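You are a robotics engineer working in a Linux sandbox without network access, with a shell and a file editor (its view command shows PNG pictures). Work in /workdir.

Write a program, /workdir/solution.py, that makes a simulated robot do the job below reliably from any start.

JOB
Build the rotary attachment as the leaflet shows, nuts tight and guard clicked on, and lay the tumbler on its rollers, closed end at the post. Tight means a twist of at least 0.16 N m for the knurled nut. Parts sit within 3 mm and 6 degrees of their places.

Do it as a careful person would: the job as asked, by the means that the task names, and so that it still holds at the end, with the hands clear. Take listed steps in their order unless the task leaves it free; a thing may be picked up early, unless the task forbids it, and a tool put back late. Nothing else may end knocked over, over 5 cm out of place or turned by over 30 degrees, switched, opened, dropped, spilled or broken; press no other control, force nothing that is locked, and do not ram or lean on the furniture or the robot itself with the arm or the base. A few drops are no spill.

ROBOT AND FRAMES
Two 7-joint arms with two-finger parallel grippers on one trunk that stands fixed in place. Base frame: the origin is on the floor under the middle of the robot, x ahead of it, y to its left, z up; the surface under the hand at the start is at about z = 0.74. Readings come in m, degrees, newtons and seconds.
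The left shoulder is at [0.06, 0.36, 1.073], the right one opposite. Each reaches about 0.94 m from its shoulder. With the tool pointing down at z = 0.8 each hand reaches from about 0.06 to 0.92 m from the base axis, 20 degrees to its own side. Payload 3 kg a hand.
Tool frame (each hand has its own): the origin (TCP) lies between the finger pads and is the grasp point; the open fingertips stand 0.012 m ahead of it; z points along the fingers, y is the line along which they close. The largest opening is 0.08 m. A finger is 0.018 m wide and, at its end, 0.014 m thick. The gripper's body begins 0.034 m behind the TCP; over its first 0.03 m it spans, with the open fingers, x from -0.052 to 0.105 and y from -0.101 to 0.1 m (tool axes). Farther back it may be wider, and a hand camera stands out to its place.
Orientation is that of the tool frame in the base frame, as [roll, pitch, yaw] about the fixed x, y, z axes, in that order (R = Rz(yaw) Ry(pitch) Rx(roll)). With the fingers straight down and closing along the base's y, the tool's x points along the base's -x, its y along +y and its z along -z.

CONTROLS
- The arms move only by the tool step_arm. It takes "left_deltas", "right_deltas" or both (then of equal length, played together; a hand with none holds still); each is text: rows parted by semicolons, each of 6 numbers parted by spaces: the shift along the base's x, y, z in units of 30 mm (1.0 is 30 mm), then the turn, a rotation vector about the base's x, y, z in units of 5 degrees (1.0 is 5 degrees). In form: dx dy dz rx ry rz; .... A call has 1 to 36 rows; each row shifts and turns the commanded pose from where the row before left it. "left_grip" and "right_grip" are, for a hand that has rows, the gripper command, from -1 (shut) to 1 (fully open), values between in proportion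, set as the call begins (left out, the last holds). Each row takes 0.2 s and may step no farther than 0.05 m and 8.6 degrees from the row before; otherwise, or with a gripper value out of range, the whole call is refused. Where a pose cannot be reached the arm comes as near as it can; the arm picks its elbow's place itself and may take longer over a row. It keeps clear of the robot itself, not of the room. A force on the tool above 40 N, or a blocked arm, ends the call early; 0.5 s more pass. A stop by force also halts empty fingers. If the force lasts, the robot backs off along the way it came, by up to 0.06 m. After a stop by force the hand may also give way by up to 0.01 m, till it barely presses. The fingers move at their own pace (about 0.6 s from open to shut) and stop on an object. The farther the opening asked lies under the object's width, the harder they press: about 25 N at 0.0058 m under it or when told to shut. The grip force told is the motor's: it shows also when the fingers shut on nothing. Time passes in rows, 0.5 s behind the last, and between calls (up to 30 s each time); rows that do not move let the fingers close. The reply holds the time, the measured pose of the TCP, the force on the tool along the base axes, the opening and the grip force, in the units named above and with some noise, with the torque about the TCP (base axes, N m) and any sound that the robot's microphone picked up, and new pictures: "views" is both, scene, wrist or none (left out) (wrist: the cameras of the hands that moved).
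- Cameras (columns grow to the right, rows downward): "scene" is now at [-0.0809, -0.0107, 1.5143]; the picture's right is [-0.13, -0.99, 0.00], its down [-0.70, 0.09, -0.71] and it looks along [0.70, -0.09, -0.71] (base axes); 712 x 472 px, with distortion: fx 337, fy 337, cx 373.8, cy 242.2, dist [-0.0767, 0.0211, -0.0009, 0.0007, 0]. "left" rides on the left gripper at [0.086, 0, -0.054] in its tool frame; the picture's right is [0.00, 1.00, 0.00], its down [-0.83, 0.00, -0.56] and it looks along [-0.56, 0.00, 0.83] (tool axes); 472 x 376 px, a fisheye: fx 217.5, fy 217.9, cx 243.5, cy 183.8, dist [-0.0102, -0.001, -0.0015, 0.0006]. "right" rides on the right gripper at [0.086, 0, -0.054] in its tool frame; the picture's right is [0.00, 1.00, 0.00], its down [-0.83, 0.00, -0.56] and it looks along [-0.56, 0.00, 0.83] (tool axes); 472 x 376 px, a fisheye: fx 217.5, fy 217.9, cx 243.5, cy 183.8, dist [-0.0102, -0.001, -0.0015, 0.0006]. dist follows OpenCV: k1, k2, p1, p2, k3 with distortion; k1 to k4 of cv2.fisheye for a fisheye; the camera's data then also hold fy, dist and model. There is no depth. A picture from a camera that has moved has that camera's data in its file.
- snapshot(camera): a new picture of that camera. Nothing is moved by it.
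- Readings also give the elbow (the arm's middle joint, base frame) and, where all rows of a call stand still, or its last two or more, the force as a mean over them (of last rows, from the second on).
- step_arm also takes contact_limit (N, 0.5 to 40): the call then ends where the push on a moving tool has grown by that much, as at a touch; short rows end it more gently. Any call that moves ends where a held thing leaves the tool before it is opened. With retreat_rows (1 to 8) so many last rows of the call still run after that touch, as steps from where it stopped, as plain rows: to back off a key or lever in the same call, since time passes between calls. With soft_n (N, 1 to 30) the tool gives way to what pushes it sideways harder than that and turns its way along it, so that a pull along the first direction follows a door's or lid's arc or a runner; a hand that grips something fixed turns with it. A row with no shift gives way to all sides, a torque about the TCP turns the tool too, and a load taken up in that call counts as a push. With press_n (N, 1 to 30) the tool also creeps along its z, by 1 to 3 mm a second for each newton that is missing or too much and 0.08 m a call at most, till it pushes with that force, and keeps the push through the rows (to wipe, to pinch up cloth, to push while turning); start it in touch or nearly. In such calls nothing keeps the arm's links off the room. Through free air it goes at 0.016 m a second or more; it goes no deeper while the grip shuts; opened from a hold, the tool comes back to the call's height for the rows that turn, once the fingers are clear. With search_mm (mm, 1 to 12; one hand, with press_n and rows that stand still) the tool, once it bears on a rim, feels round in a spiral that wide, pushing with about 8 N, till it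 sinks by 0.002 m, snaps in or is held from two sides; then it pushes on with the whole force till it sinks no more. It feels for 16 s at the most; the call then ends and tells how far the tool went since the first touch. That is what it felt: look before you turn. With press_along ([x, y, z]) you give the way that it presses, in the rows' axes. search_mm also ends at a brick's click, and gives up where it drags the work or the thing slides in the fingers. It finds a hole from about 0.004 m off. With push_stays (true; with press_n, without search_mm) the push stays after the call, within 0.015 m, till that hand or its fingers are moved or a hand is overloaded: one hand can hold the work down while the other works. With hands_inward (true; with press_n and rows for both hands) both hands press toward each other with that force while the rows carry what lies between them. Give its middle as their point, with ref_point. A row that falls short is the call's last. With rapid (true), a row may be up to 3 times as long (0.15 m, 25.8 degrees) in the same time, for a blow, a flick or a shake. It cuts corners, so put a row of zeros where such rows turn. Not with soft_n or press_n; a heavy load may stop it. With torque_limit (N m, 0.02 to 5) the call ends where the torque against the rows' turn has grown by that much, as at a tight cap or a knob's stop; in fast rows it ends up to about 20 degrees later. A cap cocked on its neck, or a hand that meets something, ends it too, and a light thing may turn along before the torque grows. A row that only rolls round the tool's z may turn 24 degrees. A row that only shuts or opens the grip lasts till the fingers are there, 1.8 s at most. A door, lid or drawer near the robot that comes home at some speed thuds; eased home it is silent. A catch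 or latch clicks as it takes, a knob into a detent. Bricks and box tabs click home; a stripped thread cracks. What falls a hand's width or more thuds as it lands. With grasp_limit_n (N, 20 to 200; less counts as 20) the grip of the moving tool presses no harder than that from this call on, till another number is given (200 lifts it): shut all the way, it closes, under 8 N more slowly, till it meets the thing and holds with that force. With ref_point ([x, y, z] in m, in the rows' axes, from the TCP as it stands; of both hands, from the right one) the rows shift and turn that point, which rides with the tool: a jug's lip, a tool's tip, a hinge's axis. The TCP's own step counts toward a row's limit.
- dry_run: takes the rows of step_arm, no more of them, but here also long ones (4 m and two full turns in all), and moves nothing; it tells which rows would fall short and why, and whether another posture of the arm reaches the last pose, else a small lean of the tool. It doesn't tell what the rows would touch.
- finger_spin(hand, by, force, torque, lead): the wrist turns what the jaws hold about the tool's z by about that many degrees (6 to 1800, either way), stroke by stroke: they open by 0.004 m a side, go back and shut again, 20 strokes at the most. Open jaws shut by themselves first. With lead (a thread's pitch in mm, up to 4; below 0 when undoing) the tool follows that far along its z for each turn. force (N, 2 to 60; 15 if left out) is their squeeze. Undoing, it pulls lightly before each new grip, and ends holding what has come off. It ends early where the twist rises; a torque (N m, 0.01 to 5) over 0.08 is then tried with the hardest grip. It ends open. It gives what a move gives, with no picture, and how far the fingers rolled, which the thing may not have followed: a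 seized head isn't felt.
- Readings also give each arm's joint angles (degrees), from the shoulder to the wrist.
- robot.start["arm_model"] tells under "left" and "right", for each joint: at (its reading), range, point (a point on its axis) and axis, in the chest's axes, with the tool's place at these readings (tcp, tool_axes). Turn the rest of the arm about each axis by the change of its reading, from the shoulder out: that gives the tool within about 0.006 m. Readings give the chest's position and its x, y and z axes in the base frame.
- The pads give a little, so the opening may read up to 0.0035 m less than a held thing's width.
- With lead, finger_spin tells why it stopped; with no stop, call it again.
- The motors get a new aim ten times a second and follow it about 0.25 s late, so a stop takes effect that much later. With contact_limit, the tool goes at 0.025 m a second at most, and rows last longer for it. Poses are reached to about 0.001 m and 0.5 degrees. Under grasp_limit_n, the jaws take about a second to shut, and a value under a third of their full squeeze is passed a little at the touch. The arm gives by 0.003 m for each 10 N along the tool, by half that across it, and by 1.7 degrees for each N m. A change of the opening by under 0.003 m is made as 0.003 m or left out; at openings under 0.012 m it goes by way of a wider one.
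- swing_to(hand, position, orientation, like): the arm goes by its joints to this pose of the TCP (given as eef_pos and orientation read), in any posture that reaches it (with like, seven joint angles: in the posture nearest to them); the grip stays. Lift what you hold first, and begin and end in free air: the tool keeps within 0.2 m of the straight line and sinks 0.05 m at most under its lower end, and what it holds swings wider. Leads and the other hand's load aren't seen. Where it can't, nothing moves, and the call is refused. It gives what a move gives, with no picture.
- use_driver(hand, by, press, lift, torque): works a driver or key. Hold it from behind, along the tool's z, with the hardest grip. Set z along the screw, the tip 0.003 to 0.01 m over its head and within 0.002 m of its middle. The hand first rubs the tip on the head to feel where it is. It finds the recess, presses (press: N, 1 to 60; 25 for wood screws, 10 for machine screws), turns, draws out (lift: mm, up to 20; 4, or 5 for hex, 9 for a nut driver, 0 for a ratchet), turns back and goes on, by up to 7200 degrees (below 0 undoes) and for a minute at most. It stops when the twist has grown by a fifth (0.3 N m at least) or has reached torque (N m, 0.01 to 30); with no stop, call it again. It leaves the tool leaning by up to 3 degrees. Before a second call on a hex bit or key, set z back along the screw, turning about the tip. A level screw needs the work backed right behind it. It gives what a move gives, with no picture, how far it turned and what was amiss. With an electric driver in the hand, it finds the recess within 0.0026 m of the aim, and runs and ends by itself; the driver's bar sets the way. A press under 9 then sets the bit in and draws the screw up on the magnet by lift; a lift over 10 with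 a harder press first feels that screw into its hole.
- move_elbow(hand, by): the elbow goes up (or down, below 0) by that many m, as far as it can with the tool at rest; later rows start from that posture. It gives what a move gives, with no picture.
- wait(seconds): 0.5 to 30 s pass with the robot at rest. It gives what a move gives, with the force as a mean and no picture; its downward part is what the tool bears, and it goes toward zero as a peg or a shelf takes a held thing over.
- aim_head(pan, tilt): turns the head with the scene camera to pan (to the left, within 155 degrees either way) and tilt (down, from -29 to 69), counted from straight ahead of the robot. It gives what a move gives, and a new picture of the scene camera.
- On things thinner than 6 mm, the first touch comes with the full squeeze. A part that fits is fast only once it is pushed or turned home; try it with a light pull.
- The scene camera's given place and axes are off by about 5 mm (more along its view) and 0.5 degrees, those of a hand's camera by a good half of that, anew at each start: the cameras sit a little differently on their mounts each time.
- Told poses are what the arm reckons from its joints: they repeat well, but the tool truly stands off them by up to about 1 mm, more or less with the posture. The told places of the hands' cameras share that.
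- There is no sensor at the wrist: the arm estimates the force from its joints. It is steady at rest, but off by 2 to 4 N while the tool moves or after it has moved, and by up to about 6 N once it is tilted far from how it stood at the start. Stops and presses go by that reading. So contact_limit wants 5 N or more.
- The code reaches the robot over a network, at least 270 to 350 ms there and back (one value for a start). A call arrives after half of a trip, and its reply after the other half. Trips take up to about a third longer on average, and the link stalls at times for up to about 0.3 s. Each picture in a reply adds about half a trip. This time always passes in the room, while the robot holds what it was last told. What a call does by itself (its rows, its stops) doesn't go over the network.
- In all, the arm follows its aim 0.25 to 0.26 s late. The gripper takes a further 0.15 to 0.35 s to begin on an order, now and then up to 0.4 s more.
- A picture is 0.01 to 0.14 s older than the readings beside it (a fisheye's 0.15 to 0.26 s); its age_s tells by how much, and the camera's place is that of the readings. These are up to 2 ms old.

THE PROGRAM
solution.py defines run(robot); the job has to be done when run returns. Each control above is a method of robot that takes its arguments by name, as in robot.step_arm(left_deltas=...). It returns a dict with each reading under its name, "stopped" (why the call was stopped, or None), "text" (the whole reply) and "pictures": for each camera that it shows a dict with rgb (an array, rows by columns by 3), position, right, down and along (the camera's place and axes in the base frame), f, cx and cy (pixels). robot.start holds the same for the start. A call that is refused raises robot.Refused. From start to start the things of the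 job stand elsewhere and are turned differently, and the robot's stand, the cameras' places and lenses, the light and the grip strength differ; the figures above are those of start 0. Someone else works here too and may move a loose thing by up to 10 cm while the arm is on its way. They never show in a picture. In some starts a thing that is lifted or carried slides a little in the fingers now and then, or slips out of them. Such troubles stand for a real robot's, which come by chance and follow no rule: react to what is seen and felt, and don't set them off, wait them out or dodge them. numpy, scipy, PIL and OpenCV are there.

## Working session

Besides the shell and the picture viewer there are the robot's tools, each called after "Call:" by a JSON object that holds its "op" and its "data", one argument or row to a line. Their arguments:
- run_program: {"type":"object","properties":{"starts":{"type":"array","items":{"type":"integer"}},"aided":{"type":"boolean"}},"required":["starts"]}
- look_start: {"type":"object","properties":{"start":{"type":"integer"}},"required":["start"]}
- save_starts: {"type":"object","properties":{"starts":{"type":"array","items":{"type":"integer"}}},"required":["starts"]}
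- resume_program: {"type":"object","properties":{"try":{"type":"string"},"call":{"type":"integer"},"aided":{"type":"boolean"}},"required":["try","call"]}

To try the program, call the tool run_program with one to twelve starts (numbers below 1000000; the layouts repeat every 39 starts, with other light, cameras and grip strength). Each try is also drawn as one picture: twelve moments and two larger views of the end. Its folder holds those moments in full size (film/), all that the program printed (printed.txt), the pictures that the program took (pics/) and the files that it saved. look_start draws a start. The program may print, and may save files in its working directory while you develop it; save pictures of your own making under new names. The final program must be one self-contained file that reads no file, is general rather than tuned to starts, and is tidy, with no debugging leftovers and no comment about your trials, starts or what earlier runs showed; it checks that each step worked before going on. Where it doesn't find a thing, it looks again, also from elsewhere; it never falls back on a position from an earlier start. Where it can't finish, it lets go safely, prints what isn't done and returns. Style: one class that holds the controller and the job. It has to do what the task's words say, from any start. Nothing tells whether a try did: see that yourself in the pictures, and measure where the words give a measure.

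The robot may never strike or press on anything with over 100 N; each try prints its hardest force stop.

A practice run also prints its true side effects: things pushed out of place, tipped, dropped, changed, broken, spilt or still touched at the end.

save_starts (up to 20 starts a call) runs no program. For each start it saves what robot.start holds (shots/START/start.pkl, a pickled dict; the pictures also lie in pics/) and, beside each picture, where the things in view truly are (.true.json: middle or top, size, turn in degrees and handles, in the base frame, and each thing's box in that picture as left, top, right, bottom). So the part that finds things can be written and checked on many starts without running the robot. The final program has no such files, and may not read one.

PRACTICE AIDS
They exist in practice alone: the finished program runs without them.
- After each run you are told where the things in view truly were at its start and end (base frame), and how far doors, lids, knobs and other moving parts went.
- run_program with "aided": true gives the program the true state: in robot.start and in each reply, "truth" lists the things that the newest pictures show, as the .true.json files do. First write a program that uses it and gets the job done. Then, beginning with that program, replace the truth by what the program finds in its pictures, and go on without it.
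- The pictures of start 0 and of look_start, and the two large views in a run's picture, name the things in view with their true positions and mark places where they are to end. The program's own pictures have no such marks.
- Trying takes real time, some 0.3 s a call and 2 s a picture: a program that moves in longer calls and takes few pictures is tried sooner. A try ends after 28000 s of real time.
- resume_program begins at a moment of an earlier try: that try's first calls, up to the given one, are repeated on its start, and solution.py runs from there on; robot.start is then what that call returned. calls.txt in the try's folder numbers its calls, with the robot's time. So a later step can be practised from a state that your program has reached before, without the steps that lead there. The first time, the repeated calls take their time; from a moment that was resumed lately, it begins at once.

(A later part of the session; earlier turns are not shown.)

View /workdir/runs/003_start3/pics/000_scene.png

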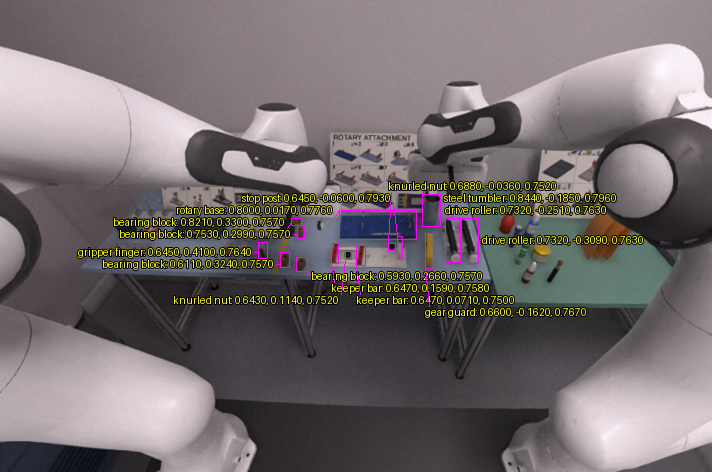

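```bash
cd /workdir; cat > dev/cam.py <<'EOF'
import numpy as np, cv2, json
def load(path):
    c=json.load(open(path.replace('.png','.json')))
    c={k:(np.array(v) if isinstance(v,list) else v) for k,v in c.items()}
    c['rgb']=cv2.imread(path)[:,:,::-1].copy()
    return c
def KR(c):
    K=np.array([[c['f'],0,c['cx']],[0,c['fy'],c['cy']],[0,0,1.]])
    R=np.array([c['right'],c['down'],c['along']],float)
    return K,R
def project(c,P):
    K,R=KR(c); P=np.asarray(P,float); sh=P.shape[:-1]
    q=(P.reshape(-1,3)-c['position'])@R.T
    d=c['dist']
    if c['model']=='fisheye':
        r=np.hypot(q[:,0],q[:,1])+1e-12; th=np.arctan2(r,q[:,2]); t2=th*th
        td=th*(1+t2*(d[0]+t2*(d[1]+t2*(d[2]+t2*d[3]))))
        x=q[:,0]/r*td; y=q[:,1]/r*td
    else:
        a=q[:,0]/q[:,2]; b=q[:,1]/q[:,2]; r2=a*a+b*b
        g=1+r2*(d[0]+r2*(d[1]+r2*d[4]))
        x=a*g+2*d[2]*a*b+d[3]*(r2+2*a*a); y=b*g+d[2]*(r2+2*b*b)+2*d[3]*a*b
    return np.stack([K[0,0]*x+K[0,2],K[1,1]*y+K[1,2]],-1).reshape(sh+(2,))
def rays(c,uv):
    K,R=KR(c); uv=np.asarray(uv,float); sh=uv.shape[:-1]; uv=uv.reshape(-1,2)
    d=c['dist']
    if c['model']=='fisheye':
        x=(uv[:,0]-K[0,2])/K[0,0]; y=(uv[:,1]-K[1,2])/K[1,1]; td=np.hypot(x,y)+1e-12; th=td.copy()
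        for _ in range(8):
            t2=th*th; th=td/(1+t2*(d[0]+t2*(d[1]+t2*(d[2]+t2*d[3]))))
        q=np.stack([x/td*np.sin(th),y/td*np.sin(th),np.cos(th)],-1)
    else:
        n=cv2.undistortPoints(uv.reshape(-1,1,2),K,np.array(d,float)).reshape(-1,2)
        q=np.c_[n,np.ones(len(n))]; q/=np.linalg.norm(q,axis=1)[:,None]
    return (q@R).reshape(sh+(3,))
def onz(c,uv,z):
    r=rays(c,uv); t=(z-c['position'][2])/r[...,2]
    return c['position']+r*t[...,None]
def plane(c,o,u,v,w,h,res):
    a,b=np.meshgrid(np.arange(0,w,res),np.arange(0,h,res))
    P=np.array(o)+a[...,None]*np.array(u)+b[...,None]*np.array(v)
    m=project(c,P).astype(np.float32)
    return cv2.remap(c['rgb'],m[...,0],m[...,1],cv2.INTER_CUBIC)
def tri(cs,uvs):
    A=np.zeros((3,3));b=np.zeros(3)
    for c,uv in zip(cs,uvs):
        r=rays(c,uv); M=np.eye(3)-np.outer(r,r); A+=M; b+=M@c['position']
    return np.linalg.solve(A,b)
def save(p,im): cv2.imwrite(p,im[:,:,::-1])
EOF
python3 - <<'EOF'
import sys; sys.path.insert(0,'/workdir/dev')
from cam import *
c=load('/workdir/shots/0/pics/000_scene.png')
print(onz(c,[[288,217],[400,208]],0.74))
r=rays(c,[[280,127],[405,122]]);
for x in (0.9,0.95,1.0): print(c['position']+r*((x-c['position'][0])/r[:,0])[:,None])
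c=load('/workdir/shots/0/pics/000_right.png')
im=plane(c,[1.0,0.35,0.74],[0,-1,0],[-1,0,0],0.8,0.55,0.0007); save('/workdir/dev/a.png',im)
EOF
```

```text
[[ 0.84640133  0.17575031  0.74      ]
 [ 0.84475722 -0.2242781   0.74      ]]
[[ 0.9         0.1492913   1.04950223]
 [ 0.9        -0.23406176  1.04044247]]
[[ 0.95        0.15744663  1.02580982]
 [ 0.95       -0.24544731  1.01628825]]
[[ 1.          0.16560196  1.0021174 ]
 [ 1.         -0.25683286  0.99213402]]
```

View /workdir/dev/a.png

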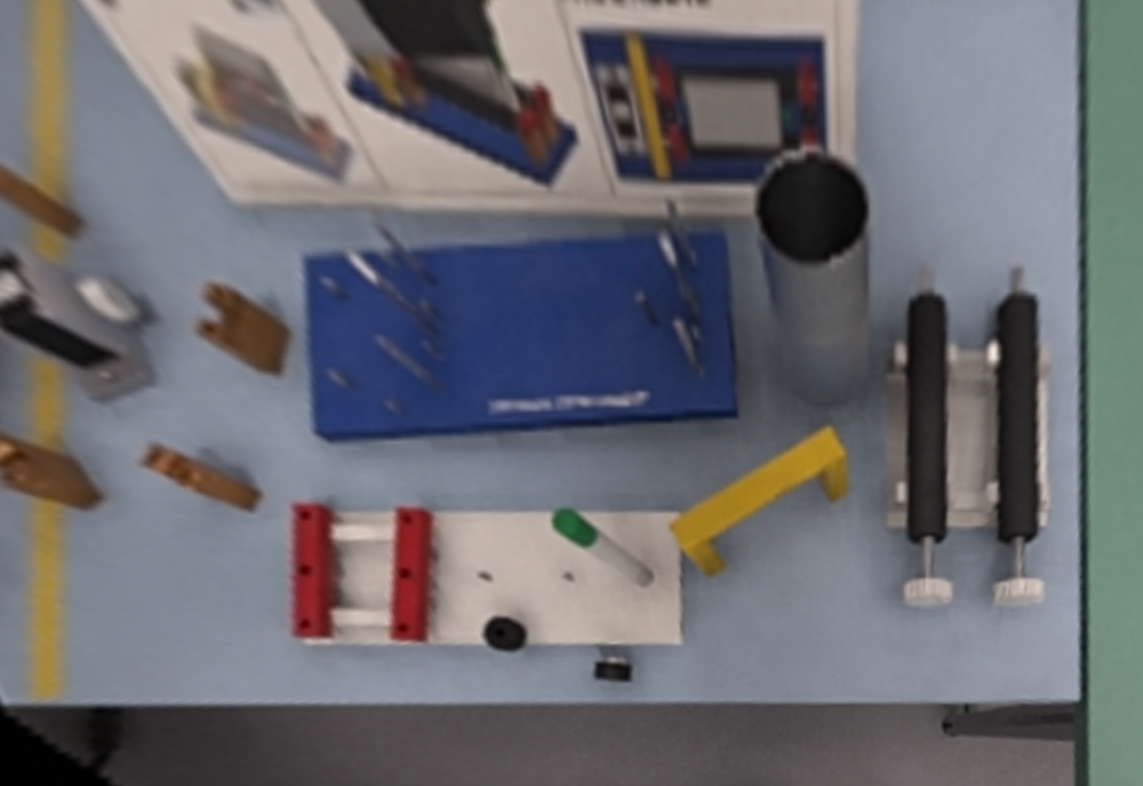

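```bash
cd /workdir; cat > dev/lib0.py <<'EOF'
import numpy as np, cv2, math
from scipy.spatial.transform import Rotation as Rot
DOWN=np.array([[-1.,0,0],[0,1,0],[0,0,-1]])
def Rz(d): return Rot.from_euler('z',d,degrees=True).as_matrix()
def Ry(d): return Rot.from_euler('y',d,degrees=True).as_matrix()
def Rx(d): return Rot.from_euler('x',d,degrees=True).as_matrix()
CAM=np.array([0.086,0,-0.054]); ALONG=np.array([-0.5626,0,0.8267])
def ori(yaw=0,lean=0): return Rz(yaw)@Ry(-lean)@DOWN
class B:
    def __init__(s,robot):
        s.r=robot; s.last=robot.start
    def pose(s,h):
        return np.array(s.last[h+'_eef_pos']),Rot.from_euler('xyz',s.last[h+'_orientation'],degrees=True).as_matrix()
    def rows(s,p0,R0,p,R,step=0.04,turn=8):
        d=np.asarray(p)-p0; w=Rot.from_matrix(R@R0.T).as_rotvec(degrees=True)
        n=max(1,math.ceil(np.linalg.norm(d)/step),math.ceil(np.linalg.norm(w)/turn))
        return [np.r_[d/n/0.03,w/n/5]]*n
    def go(s,h,p,R=None,step=0.04,turn=8,still=0,grip=None,**kw):
        p0,R0=s.pose(h)
        if R is None: R=R0
        rows=s.rows(p0,R0,p,R,step,turn)+[np.zeros(6)]*still
        if grip is not None: kw[h+'_grip']=grip
        while rows:
            part,rows=rows[:36],rows[36:]
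            k=dict(kw)
            if rows: k.pop('views',None)
            s.last=s.r.step_arm(**{h+'_deltas':';'.join(' '.join('%.4f'%v for v in r) for r in part)},**k)
            if s.last['stopped']: print('STOP',s.last['stopped']); break
        q,Q=s.pose(h)
        print(h,'go',np.round(p,4),'err mm',np.round((q-p)*1000,1),'deg %.2f'%np.degrees(Rot.from_matrix(Q@R.T).magnitude()),'F',s.last[h+'_contact_force'],'w',s.last[h+'_width'],'t',s.last['clock'])
        return s.last
    def look(s,h,target,dist,yaw=0,lean=0):
        R=ori(yaw,lean); cam=np.asarray(target)-dist*(R@ALONG)
        return s.go(h,cam-R@CAM,R,views='wrist',still=1)
    def above(s,h,p,yaw=0,lean=0):
        return s.go(h,np.asarray(p,float),ori(yaw,lean),views='wrist',still=1)
EOF
cat dev/lib0.py > solution.py; cat >> solution.py <<'EOF'
def run(robot):
    b=B(robot)
    b.go('left',[0.5,0.45,1.05],ori())
    print(b.last['text'])
    # leaflet: plane from (0.85,0.74) to (0.94,1.03)
    def L(y,s): return [0.85+0.09*s,y,0.74+0.29*s]
    b.look('right',L(-0.02,0.5),0.26,0,30)
    print(b.last['text'])
    for s,d,ln in ((0.75,0.16,35),(0.47,0.16,30),(0.18,0.175,15)):
        for y in (-0.17,-0.07,0.03,0.13)[::(1 if s!=0.47 else -1)]:
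            b.look('right',L(y,s),d,0,ln)
    b.last=robot.snapshot(camera='scene')
    print(b.last['text'])
EOF
```

```text
(no output)
```

Call:
{"op": "run_program", "data": {
  "starts": [0]
}}

```text
start 0: the program ran to its end; ended at 27 s after 15 calls; force stops 0; side effects: none; picture: runs/004_start0/film.png
truly, at the start (base frame, m): rotary base middle [0.756, -0.031, 0.776], turned -86.0 degrees; bearing block middle [0.753, 0.145, 0.757], turned 77.0 degrees; bearing block middle [0.656, 0.171, 0.757], turned 151.0 degrees; bearing block middle [0.66, 0.276, 0.757], turned -53.0 degrees; bearing block middle [0.843, 0.292, 0.757], turned -27.0 degrees; stepper motor middle [0.76, 0.247, 0.763], turned -71.0 degrees; drive roller middle [0.682, -0.301, 0.763], turned -90.0 degrees; drive roller middle [0.682, -0.359, 0.763], turned -90.0 degrees; keeper bar middle [0.595, 0.1, 0.758], turned -90.0 degrees; keeper bar middle [0.592, 0.036, 0.758], turned -92.0 degrees; stop post middle [0.595, -0.11, 0.793], turned 0.0 degrees; steel tumbler middle [0.739, -0.234, 0.796], turned -13.0 degrees; knurled nut middle [0.554, -0.023, 0.752], turned -52.0 degrees; knurled nut middle [0.532, -0.092, 0.751], turned -94.0 degrees; gear guard middle [0.633, -0.196, 0.767], turned 31.0 degrees; gripper finger middle [0.595, 0.36, 0.764], turned 8.0 degrees
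truly, at the end (base frame, m): rotary base middle [0.756, -0.031, 0.776], turned -86.0 degrees; bearing block middle [0.753, 0.145, 0.757], turned 77.0 degrees; bearing block middle [0.656, 0.171, 0.757], turned 151.0 degrees; bearing block middle [0.66, 0.276, 0.757], turned -53.0 degrees; bearing block middle [0.843, 0.292, 0.757], turned -27.0 degrees; stepper motor middle [0.76, 0.247, 0.763], turned -71.0 degrees; drive roller middle [0.682, -0.301, 0.763], turned -90.0 degrees; drive roller middle [0.682, -0.359, 0.763], turned -90.0 degrees; keeper bar middle [0.595, 0.1, 0.758], turned -90.0 degrees; keeper bar middle [0.592, 0.036, 0.758], turned -92.0 degrees; stop post middle [0.595, -0.11, 0.793], turned 0.0 degrees; steel tumbler middle [0.739, -0.234, 0.796], turned -13.0 degrees; knurled nut middle [0.554, -0.023, 0.752], turned -52.0 degrees; knurled nut middle [0.532, -0.092, 0.751], turned -94.0 degrees; gear guard middle [0.633, -0.196, 0.767], turned 31.0 degrees; leaflet middle [0.942, -0.045, 0.873], turned -91.0 degrees
per_force: 0.0
right_joint angles: [5.5, -2.1, 6.1, 124.7, 0.3, 57.4, 11.5]
right_elbow: [0.129, -0.3439, 1.3919]
left joints allow a turn about the tool's z of: [240.0, -130.0]
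chest position: [0.0001, -0.0002, 1.0729]
chest axes: [[1.0, 0.0001, -0.0002], [-0.0001, 1.0, 0.0001], [0.0002, -0.0001, 1.0]]
head pan, tilt: [-7.3, 45.1]
right go [ 0.7623 -0.02    0.9942] err mm [-1.   0.2 -0.5] deg 0.20 F [0.6, 0.9, 2.2] w 0.0799 t 4.7
clock: 4.7
left_eef_pos: [0.4996, 0.45, 1.0501]
left_orientation: [180.0, -0.1, -179.9]
left_contact_force: [0.3, -2.8, 1.4]
left_wrist_torque: [0.25, -0.04, 0.16]
left_width: 0.0799
left_gripper_force: 0.0
left_joint angles: [-4.2, -15.6, -7.1, 138.8, -2.3, 56.8, -9.6]
left_elbow: [0.0531, 0.37, 1.399]
right_eef_pos: [0.7613, -0.0198, 0.9937]
right_orientation: [179.9, 29.9, 179.8]
right_contact_force: [0.6, 0.9, 2.2]
right_wrist_torque: [-0.11, 0.33, -0.08]
right_width: 0.0799
right_gripper_force: 0.0
right_joint angles: [24.7, 34.4, 2.8, 89.3, -27.9, 32.1, 47.5]
right_elbow: [0.2821, -0.2529, 1.287]
right joints allow a turn about the tool's z of: [110.0, -270.0]
chest position: [-0.0001, -0.0001, 1.0729]
chest axes: [[1.0, 0.0001, 0.0001], [-0.0001, 1.0, 0.0001], [-0.0001, -0.0001, 1.0]]
head pan, tilt: [-7.3, 45.1]
right go [ 0.8693 -0.17    1.0193] err mm [ 0.6 -0.4  0.7] deg 0.14 F [1.0, 2.3, 3.9] w 0.0799 t 6.9
right go [ 0.8693 -0.07    1.0193] err mm [-0.2  0.4 -0.2] deg 0.22 F [1.3, 0.2, 3.6] w 0.0799 t 8.8
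right go [0.8693 0.03   1.0193] err mm [-2.  -0.3 -0.7] deg 0.26 F [1.2, 0.3, 2.9] w 0.0799 t 11.1
right go [0.8693 0.13   1.0193] err mm [  -1.8 -100.8   -0.6] deg 0.33 F [1.3, 0.5, 2.9] w 0.0799 t 12.3
right go [0.8497 0.13   0.9421] err mm [ 16.1 -97.6  74.8] deg 4.81 F [1.0, -0.3, 1.7] w 0.0799 t 13.7
right go [0.8497 0.03   0.9421] err mm [ 0.4  0.1 -0.5] deg 0.22 F [0.3, 0.0, 4.7] w 0.0799 t 15.5
right go [ 0.8497 -0.07    0.9421] err mm [-0.1 -0.4  0.6] deg 0.32 F [0.6, 0.2, 3.9] w 0.0799 t 17.3
right go [ 0.8497 -0.17    0.9421] err mm [ 0.1 -0.1 -0.4] deg 0.30 F [0.2, 2.3, 3.7] w 0.0799 t 19.1
right go [ 0.8307 -0.17    0.8766] err mm [-0.9  0.7 -0.3] deg 0.44 F [-0.6, 1.2, 2.0] w 0.0799 t 20.7
right go [ 0.8307 -0.07    0.8766] err mm [ 0.7 -0.1  0. ] deg 0.19 F [-0.6, -0.7, 1.9] w 0.0799 t 22.8
right go [0.8307 0.03   0.8766] err mm [ -1.2 -22.4   0. ] deg 0.22 F [-1.2, 0.7, 2.9] w 0.0799 t 24.5
right go [0.8307 0.13   0.8766] err mm [  -1.5 -121.6    0. ] deg 0.22 F [0.5, 0.1, 4.4] w 0.0799 t 25.8
taken
```

```bash
cd /workdir; ls -R runs/004_start0 | head -70; cat runs/004_start0/calls.txt | cut -c1-200; python3 - <<'EOF'
import cv2,glob,numpy as np
fs=sorted(glob.glob('/workdir/runs/004_start0/pics/*right.png'))
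ims=[cv2.imread(f)[::-1,::-1] for f in fs][1:13]
M=np.vstack([np.hstack(ims[i*4:i*4+4]) for i in range(3)])
cv2.imwrite('/workdir/dev/m.png',M)
EOF
```

```text
runs/004_start0:
calls.txt
film
film.png
pics
printed.txt
solution.py

runs/004_start0/film:
00_0s.png
01_7s.png
02_7s.png
03_12s.png
04_12s.png
05_19s.png
06_19s.png
07_25s.png
08_25s.png
09_26s.png
10_26s.png
11_27s.png

runs/004_start0/pics:
000_left.json
000_left.png
000_right.json
000_right.png
000_scene.json
000_scene.png
002_right.json
002_right.png
003_right.json
003_right.png
005_right.json
005_right.png
006_right.json
006_right.png
007_right.json
007_right.png
009_right.json
009_right.png
010_right.json
010_right.png
011_right.json
011_right.png
012_right.json
012_right.png
014_right.json
014_right.png
015_right.json
015_right.png
016_right.json
016_right.png
018_right.json
018_right.png
019_scene.json
019_scene.png
1 1.9 s step_arm
2 4.7 s step_arm
3 6.9 s step_arm
4 8.8 s step_arm
5 11.1 s step_arm
6 12.3 s step_arm
7 13.7 s step_arm
8 15.5 s step_arm
9 17.3 s step_arm
10 19.1 s step_arm
11 20.7 s step_arm
12 22.8 s step_arm
13 24.5 s step_arm
14 25.8 s step_arm
15 26.3 s snapshot
```

View /workdir/dev/m.png

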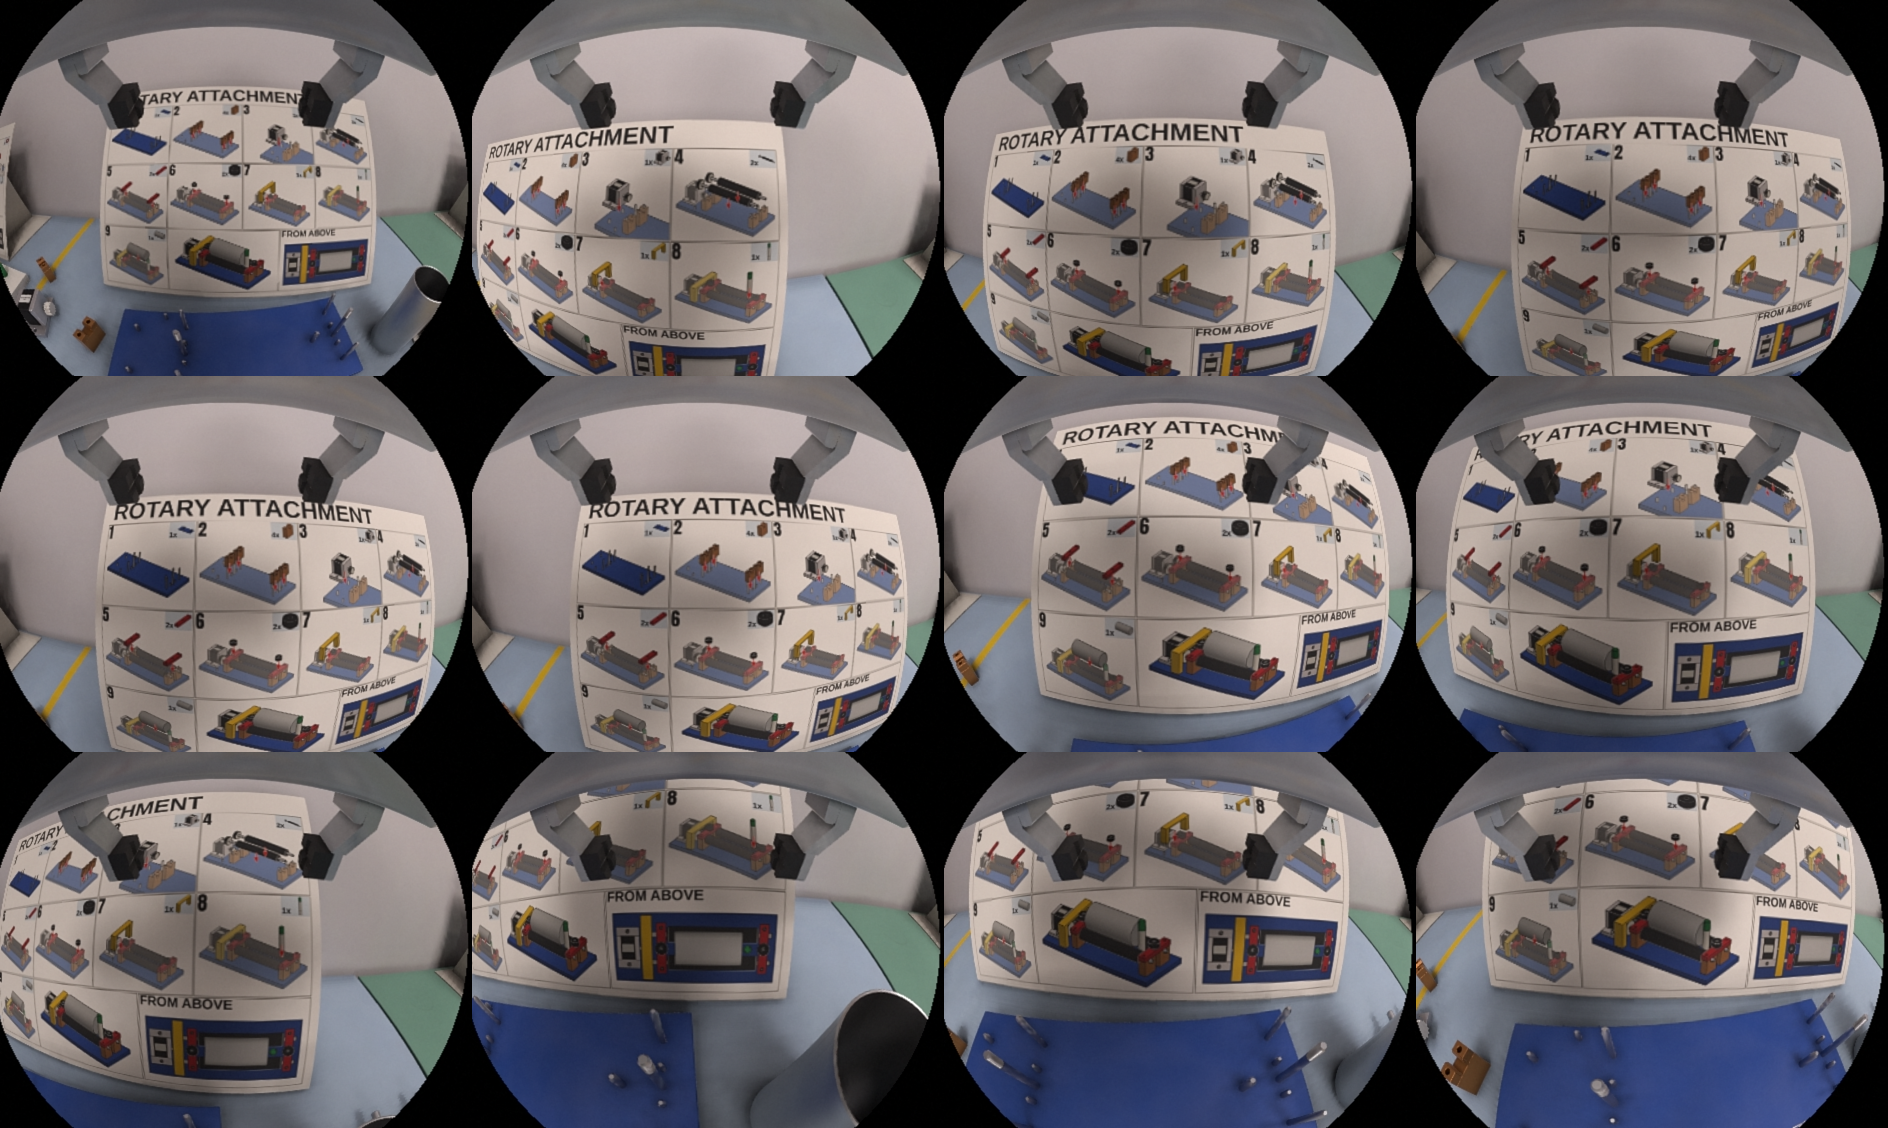

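```bash
cd /workdir; python3 - <<'EOF'
import sys; sys.path.insert(0,'/workdir/dev')
from cam import *
d='/workdir/runs/004_start0/pics/'
a=load(d+'002_right.png'); b=load(d+'011_right.png'); c=load(d+'003_right.png');e=load(d+'012_right.png')
f=lambda x,y:[471-x,375-y]
# top right corner, bottom right
print(tri([c,e],[f(785-472,123),f(306,795-752)]))
print(onz(a,[f(98,284),f(371,288)],0.742))
EOF

```

```text
[ 0.97652373 -0.25290381  1.00844496]
[[ 0.84922103  0.18797265  0.742     ]
 [ 0.8325282  -0.24851098  0.742     ]]
```

```bash
cd /workdir; cat dev/lib0.py > solution.py; cat >> solution.py <<'EOF'
def run(robot):
    b=B(robot)
    def L(y,s): return [0.86+0.13*s,y,0.74+0.27*s]
    b.go('right',[0.5,-0.45,1.05],ori())
    for s,d,ln in ((0.72,0.135,30),(0.44,0.135,28),(0.18,0.15,15)):
        for y in (0.12,0.02)[::(1 if s!=0.44 else -1)]:
            b.look('left',L(y,s),d,0,ln)
    b.above('left',[0.75,0.15,0.95])
    # base
    for p,yaw in (([0.79,0.06,0.86],0),([0.74,0.06,0.84],0),([0.76,0.04,0.84],-90),([0.76,0.09,0.84],-45),([0.76,0.06,0.84],45)):
        b.above('left',p,yaw)
    # blocks
    b.above('left',[0.66,0.171,0.86],0)
    for yaw in (-29,61,-119):
        b.above('left',[0.656,0.171,0.81],yaw)
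    b.go('left',[0.70,0.2,0.88],ori(-71))
    for yaw in (-71,-26,19,64,109):
        b.above('left',[0.76,0.247,0.825],yaw)
    b.go('left',[0.6,0.1,0.9],ori(0))
    for yaw in (0,-45,-90):
        b.above('left',[0.595,0.1,0.80],yaw)
    b.go('left',[0.6,0.2,1.0],ori(0))
    b.go('left',[0.5,0.45,1.05],ori())
    for s,d,ln in ((0.72,0.135,30),(0.44,0.135,28),(0.18,0.15,15)):
        for y in (-0.09,-0.19)[::(1 if s!=0.44 else -1)]:
            b.look('right',L(y,s),d,0,ln)
    b.above('right',[0.75,-0.15,0.95])
    for p,yaw in (([0.79,-0.13,0.86],0),([0.75,-0.12,0.85],0),([0.76,-0.12,0.86],45),([0.76,-0.12,0.86],90)):
        b.above('right',p,yaw)
    b.above('right',[0.6,-0.11,0.88],90)
    b.above('right',[0.6,-0.11,0.88],0)
    b.above('right',[0.55,-0.02,0.88],0)
    b.above('right',[0.54,-0.02,0.80],0)
    b.above('right',[0.52,-0.07,0.80],0)
    b.above('right',[0.52,-0.07,0.89],0)
    b.above('right',[0.633,-0.196,0.89],31)
    b.above('right',[0.633,-0.196,0.85],31)
    b.above('right',[0.633,-0.196,0.89],-59)
    b.above('right',[0.62,-0.33,0.89],0)
    b.above('right',[0.60,-0.33,0.82],0)
    b.above('right',[0.60,-0.36,0.82],90)
    b.above('right',[0.68,-0.36,0.84],90)
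    b.above('right',[0.76,-0.36,0.86],90)
    b.above('right',[0.76,-0.234,0.92],0)
EOF
```

```text
(no output)
```

Call:
{"op": "run_program", "data": {
  "starts": [0]
}}

```text
start 0: the program ran to its end; ended at 132 s after 55 calls; force stops 0; side effects: none; picture: runs/005_start0/film.png
truly, at the start (base frame, m): rotary base middle [0.756, -0.031, 0.776], turned -86.0 degrees; bearing block middle [0.753, 0.145, 0.757], turned 77.0 degrees; bearing block middle [0.656, 0.171, 0.757], turned 151.0 degrees; bearing block middle [0.66, 0.276, 0.757], turned -53.0 degrees; bearing block middle [0.843, 0.292, 0.757], turned -27.0 degrees; stepper motor middle [0.76, 0.247, 0.763], turned -71.0 degrees; drive roller middle [0.682, -0.301, 0.763], turned -90.0 degrees; drive roller middle [0.682, -0.359, 0.763], turned -90.0 degrees; keeper bar middle [0.595, 0.1, 0.758], turned -90.0 degrees; keeper bar middle [0.592, 0.036, 0.758], turned -92.0 degrees; stop post middle [0.595, -0.11, 0.793], turned 0.0 degrees; steel tumbler middle [0.739, -0.234, 0.796], turned -13.0 degrees; knurled nut middle [0.554, -0.023, 0.752], turned -52.0 degrees; knurled nut middle [0.532, -0.092, 0.751], turned -94.0 degrees; gear guard middle [0.633, -0.196, 0.767], turned 31.0 degrees; gripper finger middle [0.595, 0.36, 0.764], turned 8.0 degrees
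truly, at the end (base frame, m): rotary base middle [0.756, -0.031, 0.776], turned -86.0 degrees; bearing block middle [0.753, 0.145, 0.757], turned 77.0 degrees; bearing block middle [0.656, 0.171, 0.757], turned 151.0 degrees; bearing block middle [0.66, 0.276, 0.757], turned -53.0 degrees; bearing block middle [0.843, 0.292, 0.757], turned -27.0 degrees; stepper motor middle [0.76, 0.247, 0.763], turned -71.0 degrees; drive roller middle [0.682, -0.301, 0.763], turned -90.0 degrees; drive roller middle [0.682, -0.359, 0.763], turned -90.0 degrees; keeper bar middle [0.595, 0.1, 0.758], turned -90.0 degrees; keeper bar middle [0.592, 0.036, 0.758], turned -92.0 degrees; stop post middle [0.595, -0.11, 0.793], turned 0.0 degrees; steel tumbler middle [0.739, -0.234, 0.796], turned -13.0 degrees; knurled nut middle [0.554, -0.023, 0.752], turned -52.0 degrees; knurled nut middle [0.532, -0.092, 0.751], turned -94.0 degrees; gear guard middle [0.633, -0.196, 0.767], turned 31.0 degrees; leaflet middle [0.942, -0.045, 0.873], turned -91.0 degrees
3.8] w 0.0799 t 76.6
right go [ 0.9335 -0.19    0.9893] err mm [-0.1  0.   0.8] deg 0.20 F [0.8, 0.1, 3.6] w 0.0799 t 78.6
right go [ 0.899  -0.19    0.9144] err mm [ 0.1  0.1 -0.3] deg 0.32 F [1.1, -0.4, 2.1] w 0.0799 t 80.4
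right go [ 0.899  -0.09    0.9144] err mm [-0.6  0.2 -0.1] deg 0.22 F [0.5, 0.6, 4.4] w 0.0799 t 82.2
right go [ 0.8668 -0.09    0.8566] err mm [0.4 0.2 1.3] deg 0.22 F [0.5, -0.1, 3.9] w 0.0799 t 83.8
right go [ 0.8668 -0.19    0.8566] err mm [ 0.6 -0.8 -1. ] deg 0.30 F [1.0, 0.0, 3.8] w 0.0799 t 85.7
right go [ 0.75 -0.15  0.95] err mm [-0.2  0.7 -0.1] deg 0.30 F [-0.6, -0.4, 3.6] w 0.0799 t 87.7
right go [ 0.79 -0.13  0.86] err mm [ 0.5 -0.4 -0.4] deg 0.30 F [-1.4, 1.3, 2.4] w 0.0799 t 89.6
right go [ 0.75 -0.12  0.85] err mm [-0.4  0.1  0.5] deg 0.33 F [-0.7, 0.3, 3.6] w 0.0799 t 91.2
right go [ 0.76 -0.12  0.86] err mm [0.  0.1 0.2] deg 0.22 F [1.0, -0.7, 2.9] w 0.0799 t 93.7
right go [ 0.76 -0.12  0.86] err mm [-0.4  0.3 -0.2] deg 0.33 F [0.0, -0.6, 3.4] w 0.0799 t 96.1
right go [ 0.6  -0.11  0.88] err mm [ 0.  -0.9 -0.1] deg 0.36 F [-0.3, 0.9, 2.2] w 0.0799 t 98.3
right go [ 0.6  -0.11  0.88] err mm [-0.1  0.8  0. ] deg 0.25 F [-0.4, -0.4, 3.1] w 0.0799 t 102.0
right go [ 0.55 -0.02  0.88] err mm [ 0.2  0.4 -0.2] deg 0.17 F [-0.8, -0.4, 2.5] w 0.0799 t 103.8
right go [ 0.54 -0.02  0.8 ] err mm [-0.1 -0.1  0.5] deg 0.22 F [0.3, -0.6, 2.3] w 0.0799 t 105.6
right go [ 0.52 -0.07  0.8 ] err mm [-0.1 -0.8  0. ] deg 0.46 F [-0.9, -1.0, 3.5] w 0.0799 t 107.3
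right go [ 0.52 -0.07  0.89] err mm [0.5 0.4 0.1] deg 0.40 F [-0.2, -1.3, 1.9] w 0.0799 t 109.1
right go [ 0.633 -0.196  0.89 ] err mm [-0.5 -0.2  0. ] deg 0.14 F [-0.8, -2.9, 1.5] w 0.0799 t 111.4
right go [ 0.633 -0.196  0.85 ] err mm [ 0.   0.1 -0.5] deg 0.25 F [-0.3, -1.2, 1.9] w 0.0799 t 113.0
right go [ 0.633 -0.196  0.89 ] err mm [ 0.3 -0.2  0.6] deg 0.22 F [-0.4, -0.5, 2.9] w 0.0799 t 116.6
right go [ 0.62 -0.33  0.89] err mm [-0.1  0.6  0.1] deg 0.20 F [-0.6, -0.5, 4.2] w 0.0799 t 119.4
right go [ 0.6  -0.33  0.82] err mm [-0.2 -0.1 -0.2] deg 0.40 F [-0.6, -1.2, 1.2] w 0.0799 t 121.0
right go [ 0.6  -0.36  0.82] err mm [-0.4 -0.4 -0.1] deg 0.14 F [-1.0, 0.3, 2.4] w 0.0799 t 124.7
right go [ 0.68 -0.36  0.84] err mm [ 0.1  0.5 -0.2] deg 0.00 F [-1.2, -0.2, 1.2] w 0.0799 t 126.5
right go [ 0.76 -0.36  0.86] err mm [-0.6 -0.7 -0.4] deg 0.32 F [0.1, 0.3, 2.1] w 0.0799 t 128.3
right go [ 0.76  -0.234  0.92 ] err mm [ 0.6  1.3 -0.4] deg 0.24 F [-0.7, 0.3, 1.7] w 0.0799 t 132.0
```

```bash
cd /workdir; cat runs/005_start0/printed.txt | head -30; ls runs/005_start0/pics/*.png | xargs -n1 basename | tr '\n' ' '; cat > dev/m2.py <<'EOF'
import sys, cv2, numpy as np, glob, os
def m2(files,out='/workdir/dev/m.png',cols=3,scale=1.3,crop=None,gain=1.0,flip=True):
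    ims=[]
    for f in files:
        im=cv2.imread(f)
        if flip and 'scene' not in f and 'film' not in f: im=im[::-1,::-1]
        if crop: im=im[crop[1]:crop[3],crop[0]:crop[2]]
        im=np.clip(255*(im/255.)**(1/gain),0,255).astype(np.uint8)
        im=cv2.resize(im,None,fx=scale,fy=scale,interpolation=cv2.INTER_CUBIC)
        cv2.putText(im,os.path.basename(f),(3,14),0,0.5,(0,255,255),1)
        ims.append(im)
    tile(ims,out,cols)
def tile(ims,out='/workdir/dev/m.png',cols=3):
    h=max(i.shape[0] for i in ims); w=max(i.shape[1] for i in ims)
    rows=(len(ims)+cols-1)//cols
    M=np.zeros((rows*h,cols*w,3),np.uint8)
    for k,i in enumerate(ims):
        M[(k//cols)*h:(k//cols)*h+i.shape[0],(k%cols)*w:(k%cols)*w+i.shape[1]]=i
    cv2.imwrite(out,M)
EOF
python3 - <<'EOF'
import sys; sys.path.insert(0,'/workdir/dev')
from m2 import *
L=sorted(glob.glob('/workdir/runs/005_start0/pics/*left.png'))[1:]
R=sorted(glob.glob('/workdir/runs/005_start0/pics/*right.png'))[1:]
m2([L[0],L[1],R[0],R[1],L[3],L[2],R[3],R[2],L[4],L[5],R[4],R[5]],cols=4,scale=1.9,crop=(110,110,360,300),gain=1.4)
EOF
```

```text
right go [ 0.5  -0.45  1.05] err mm [-0.4  0.   0.5] deg 0.17 F [-0.6, 0.4, 3.3] w 0.0799 t 1.9
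left go [0.9335 0.12   0.9893] err mm [-14.1   5.5   0.7] deg 1.20 F [0.5, -0.8, 0.8] w 0.0799 t 5.0
left go [0.9335 0.02   0.9893] err mm [-14.5 102.3   0.5] deg 1.01 F [0.6, -0.8, 1.9] w 0.0799 t 6.2
left go [0.899  0.02   0.9144] err mm [12.5 77.1 56.6] deg 0.91 F [-0.1, -0.9, 1.3] w 0.0799 t 7.7
left go [0.899  0.12   0.9144] err mm [ 0.4  0.7 -0.3] deg 0.35 F [-1.1, -0.4, 1.0] w 0.0799 t 9.4
left go [0.8668 0.12   0.8566] err mm [-0.1 -0.3  0.2] deg 0.28 F [0.1, -1.5, 0.0] w 0.0799 t 11.0
left go [0.8668 0.02   0.8566] err mm [-1.4 57.9  0.8] deg 0.22 F [0.4, -0.7, 1.6] w 0.0799 t 12.6
left go [0.75 0.15 0.95] err mm [ 0.3 -0.6 -0.9] deg 0.22 F [0.2, -1.2, 0.4] w 0.0799 t 15.0
left go [0.79 0.06 0.86] err mm [-0.6 -0.5 -0.4] deg 0.42 F [0.2, -0.1, 1.4] w 0.0799 t 17.0
left go [0.74 0.06 0.84] err mm [0.2 0.7 0.5] deg 0.28 F [0.9, -0.1, 0.2] w 0.0799 t 18.7
left go [0.76 0.04 0.84] err mm [-0.4  0.1  0.4] deg 0.36 F [0.4, -1.7, -0.9] w 0.0799 t 22.3
left go [0.76 0.09 0.84] err mm [ 0.1  0.2 -0.5] deg 0.22 F [0.3, -0.4, 0.7] w 0.0799 t 24.7
left go [0.76 0.06 0.84] err mm [ 0.1 -0.6 -0.6] deg 0.10 F [-0.1, -0.2, 0.8] w 0.0799 t 28.3
left go [0.66  0.171 0.86 ] err mm [-0.7  0.5 -0.2] deg 0.14 F [0.6, -1.8, 0.0] w 0.0799 t 30.9
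left go [0.656 0.171 0.81 ] err mm [ 0.3 -0.5  0.3] deg 0.22 F [1.0, -0.1, 0.2] w 0.0799 t 32.9
left go [0.656 0.171 0.81 ] err mm [ 0.8 -0.5  0.4] deg 0.22 F [0.7, -1.5, 1.4] w 0.0799 t 36.5
left go [0.656 0.171 0.81 ] err mm [1.  0.3 0.4] deg 0.60 F [1.7, -1.5, 0.5] w 0.0799 t 42.4
left go [0.7  0.2  0.88] err mm [-0.6 -0.4  0.4] deg 0.32 F [0.1, -0.9, 0.2] w 0.0799 t 44.8
left go [0.76  0.247 0.825] err mm [-0.6 -0.1 -1.2] deg 0.25 F [0.2, -0.3, 1.2] w 0.0799 t 46.5
left go [0.76  0.247 0.825] err mm [0.5 0.3 0.7] deg 0.10 F [1.5, 0.3, 0.0] w 0.0799 t 49.0
left go [0.76  0.247 0.825] err mm [ 0.1 -0.6  0. ] deg 0.28 F [0.9, -1.2, 0.0] w 0.0799 t 51.4
left go [0.76  0.247 0.825] err mm [0.1 0.1 0.1] deg 0.17 F [0.6, -1.6, -0.1] w 0.0799 t 53.8
left go [0.76  0.247 0.825] err mm [ 0.2  0.6 -0.4] deg 0.24 F [1.1, -1.5, 0.6] w 0.0799 t 56.2
left go [0.6 0.1 0.9] err mm [0.2 0.4 0.6] deg 0.42 F [1.1, 0.0, -1.1] w 0.0799 t 60.0
left go [0.595 0.1   0.8  ] err mm [-0.1 -0.6 -0.5] deg 0.14 F [0.7, -0.6, 0.6] w 0.0799 t 61.7
left go [0.595 0.1   0.8  ] err mm [0.3 0.  0.1] deg 0.40 F [0.6, -1.3, -0.3] w 0.0799 t 64.2
left go [0.595 0.1   0.8  ] err mm [-0.2  0.2  0.6] deg 0.33 F [0.4, 0.2, 0.1] w 0.0799 t 66.6
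left go [0.6 0.2 1. ] err mm [-0.5  0.  -0.9] deg 0.28 F [-0.3, -0.3, 0.1] w 0.0799 t 70.0
left go [0.5  0.45 1.05] err mm [-0.6  0.1  1.2] deg 0.37 F [0.6, -0.7, 0.0] w 0.0799 t 72.2
right go [ 0.9335 -0.09    0.9893] err mm [-20.4 -16.5   1.6] deg 1.30 F [0.8, 0.8, 3.8] w 0.0799 t 76.6
000_left.png 000_right.png 000_scene.png 002_left.png 003_left.png 005_left.png 006_left.png 007_left.png 008_left.png 010_left.png 011_left.png 012_left.png 014_left.png 015_left.png 017_left.png 018_left.png 020_left.png 021_left.png 023_left.png 026_left.png 027_left.png 029_left.png 030_left.png 031_left.png 034_left.png 036_left.png 037_left.png 041_right.png 043_right.png 044_right.png 045_right.png 047_right.png 048_right.png 049_right.png 051_right.png 052_right.png 053_right.png 055_right.png 056_right.png 057_right.png 059_right.png 060_right.png 061_right.png 062_right.png 064_right.png 065_right.png 066_right.png 068_right.png 069_right.png 070_right.png 072_right.png 073_right.png 074_right.png 
```

View /workdir/dev/m.png

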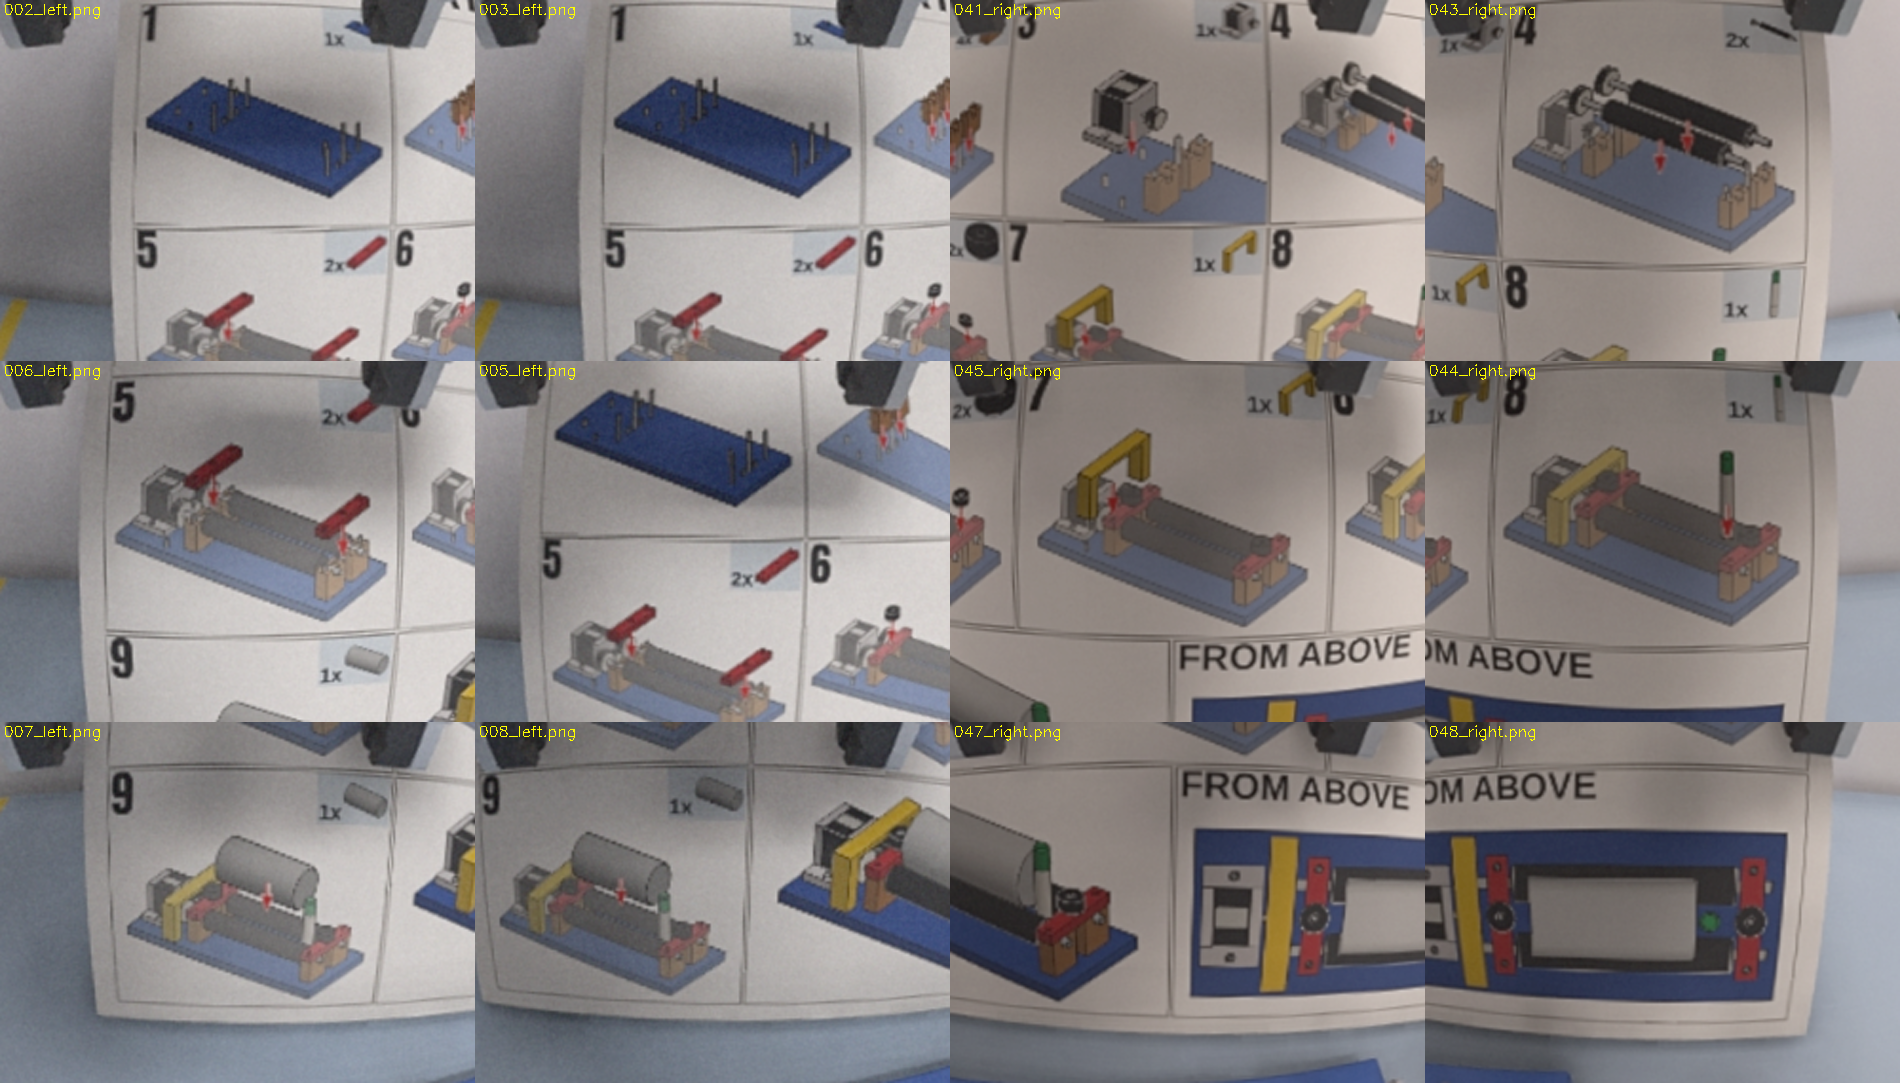

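```bash
cd /workdir; python3 - <<'EOF'
import sys; sys.path.insert(0,'/workdir/dev')
from m2 import *
L=sorted(glob.glob('/workdir/runs/005_start0/pics/*left.png'))[1:]
R=sorted(glob.glob('/workdir/runs/005_start0/pics/*right.png'))[1:]
m2(L[7:13],cols=3,scale=1.4,gain=1.3)
m2(L[13:16]+L[16:22],'dev/m1.png',cols=3,scale=2.2,gain=1.3,crop=(100,30,380,250))
m2(L[22:]+R[7:11],'dev/m2.png',cols=3,scale=1.4,gain=1.3)
m2(R[11:],'dev/m3.png',cols=4,scale=1.1,gain=1.3)
EOF
```

```text
(no output)
```

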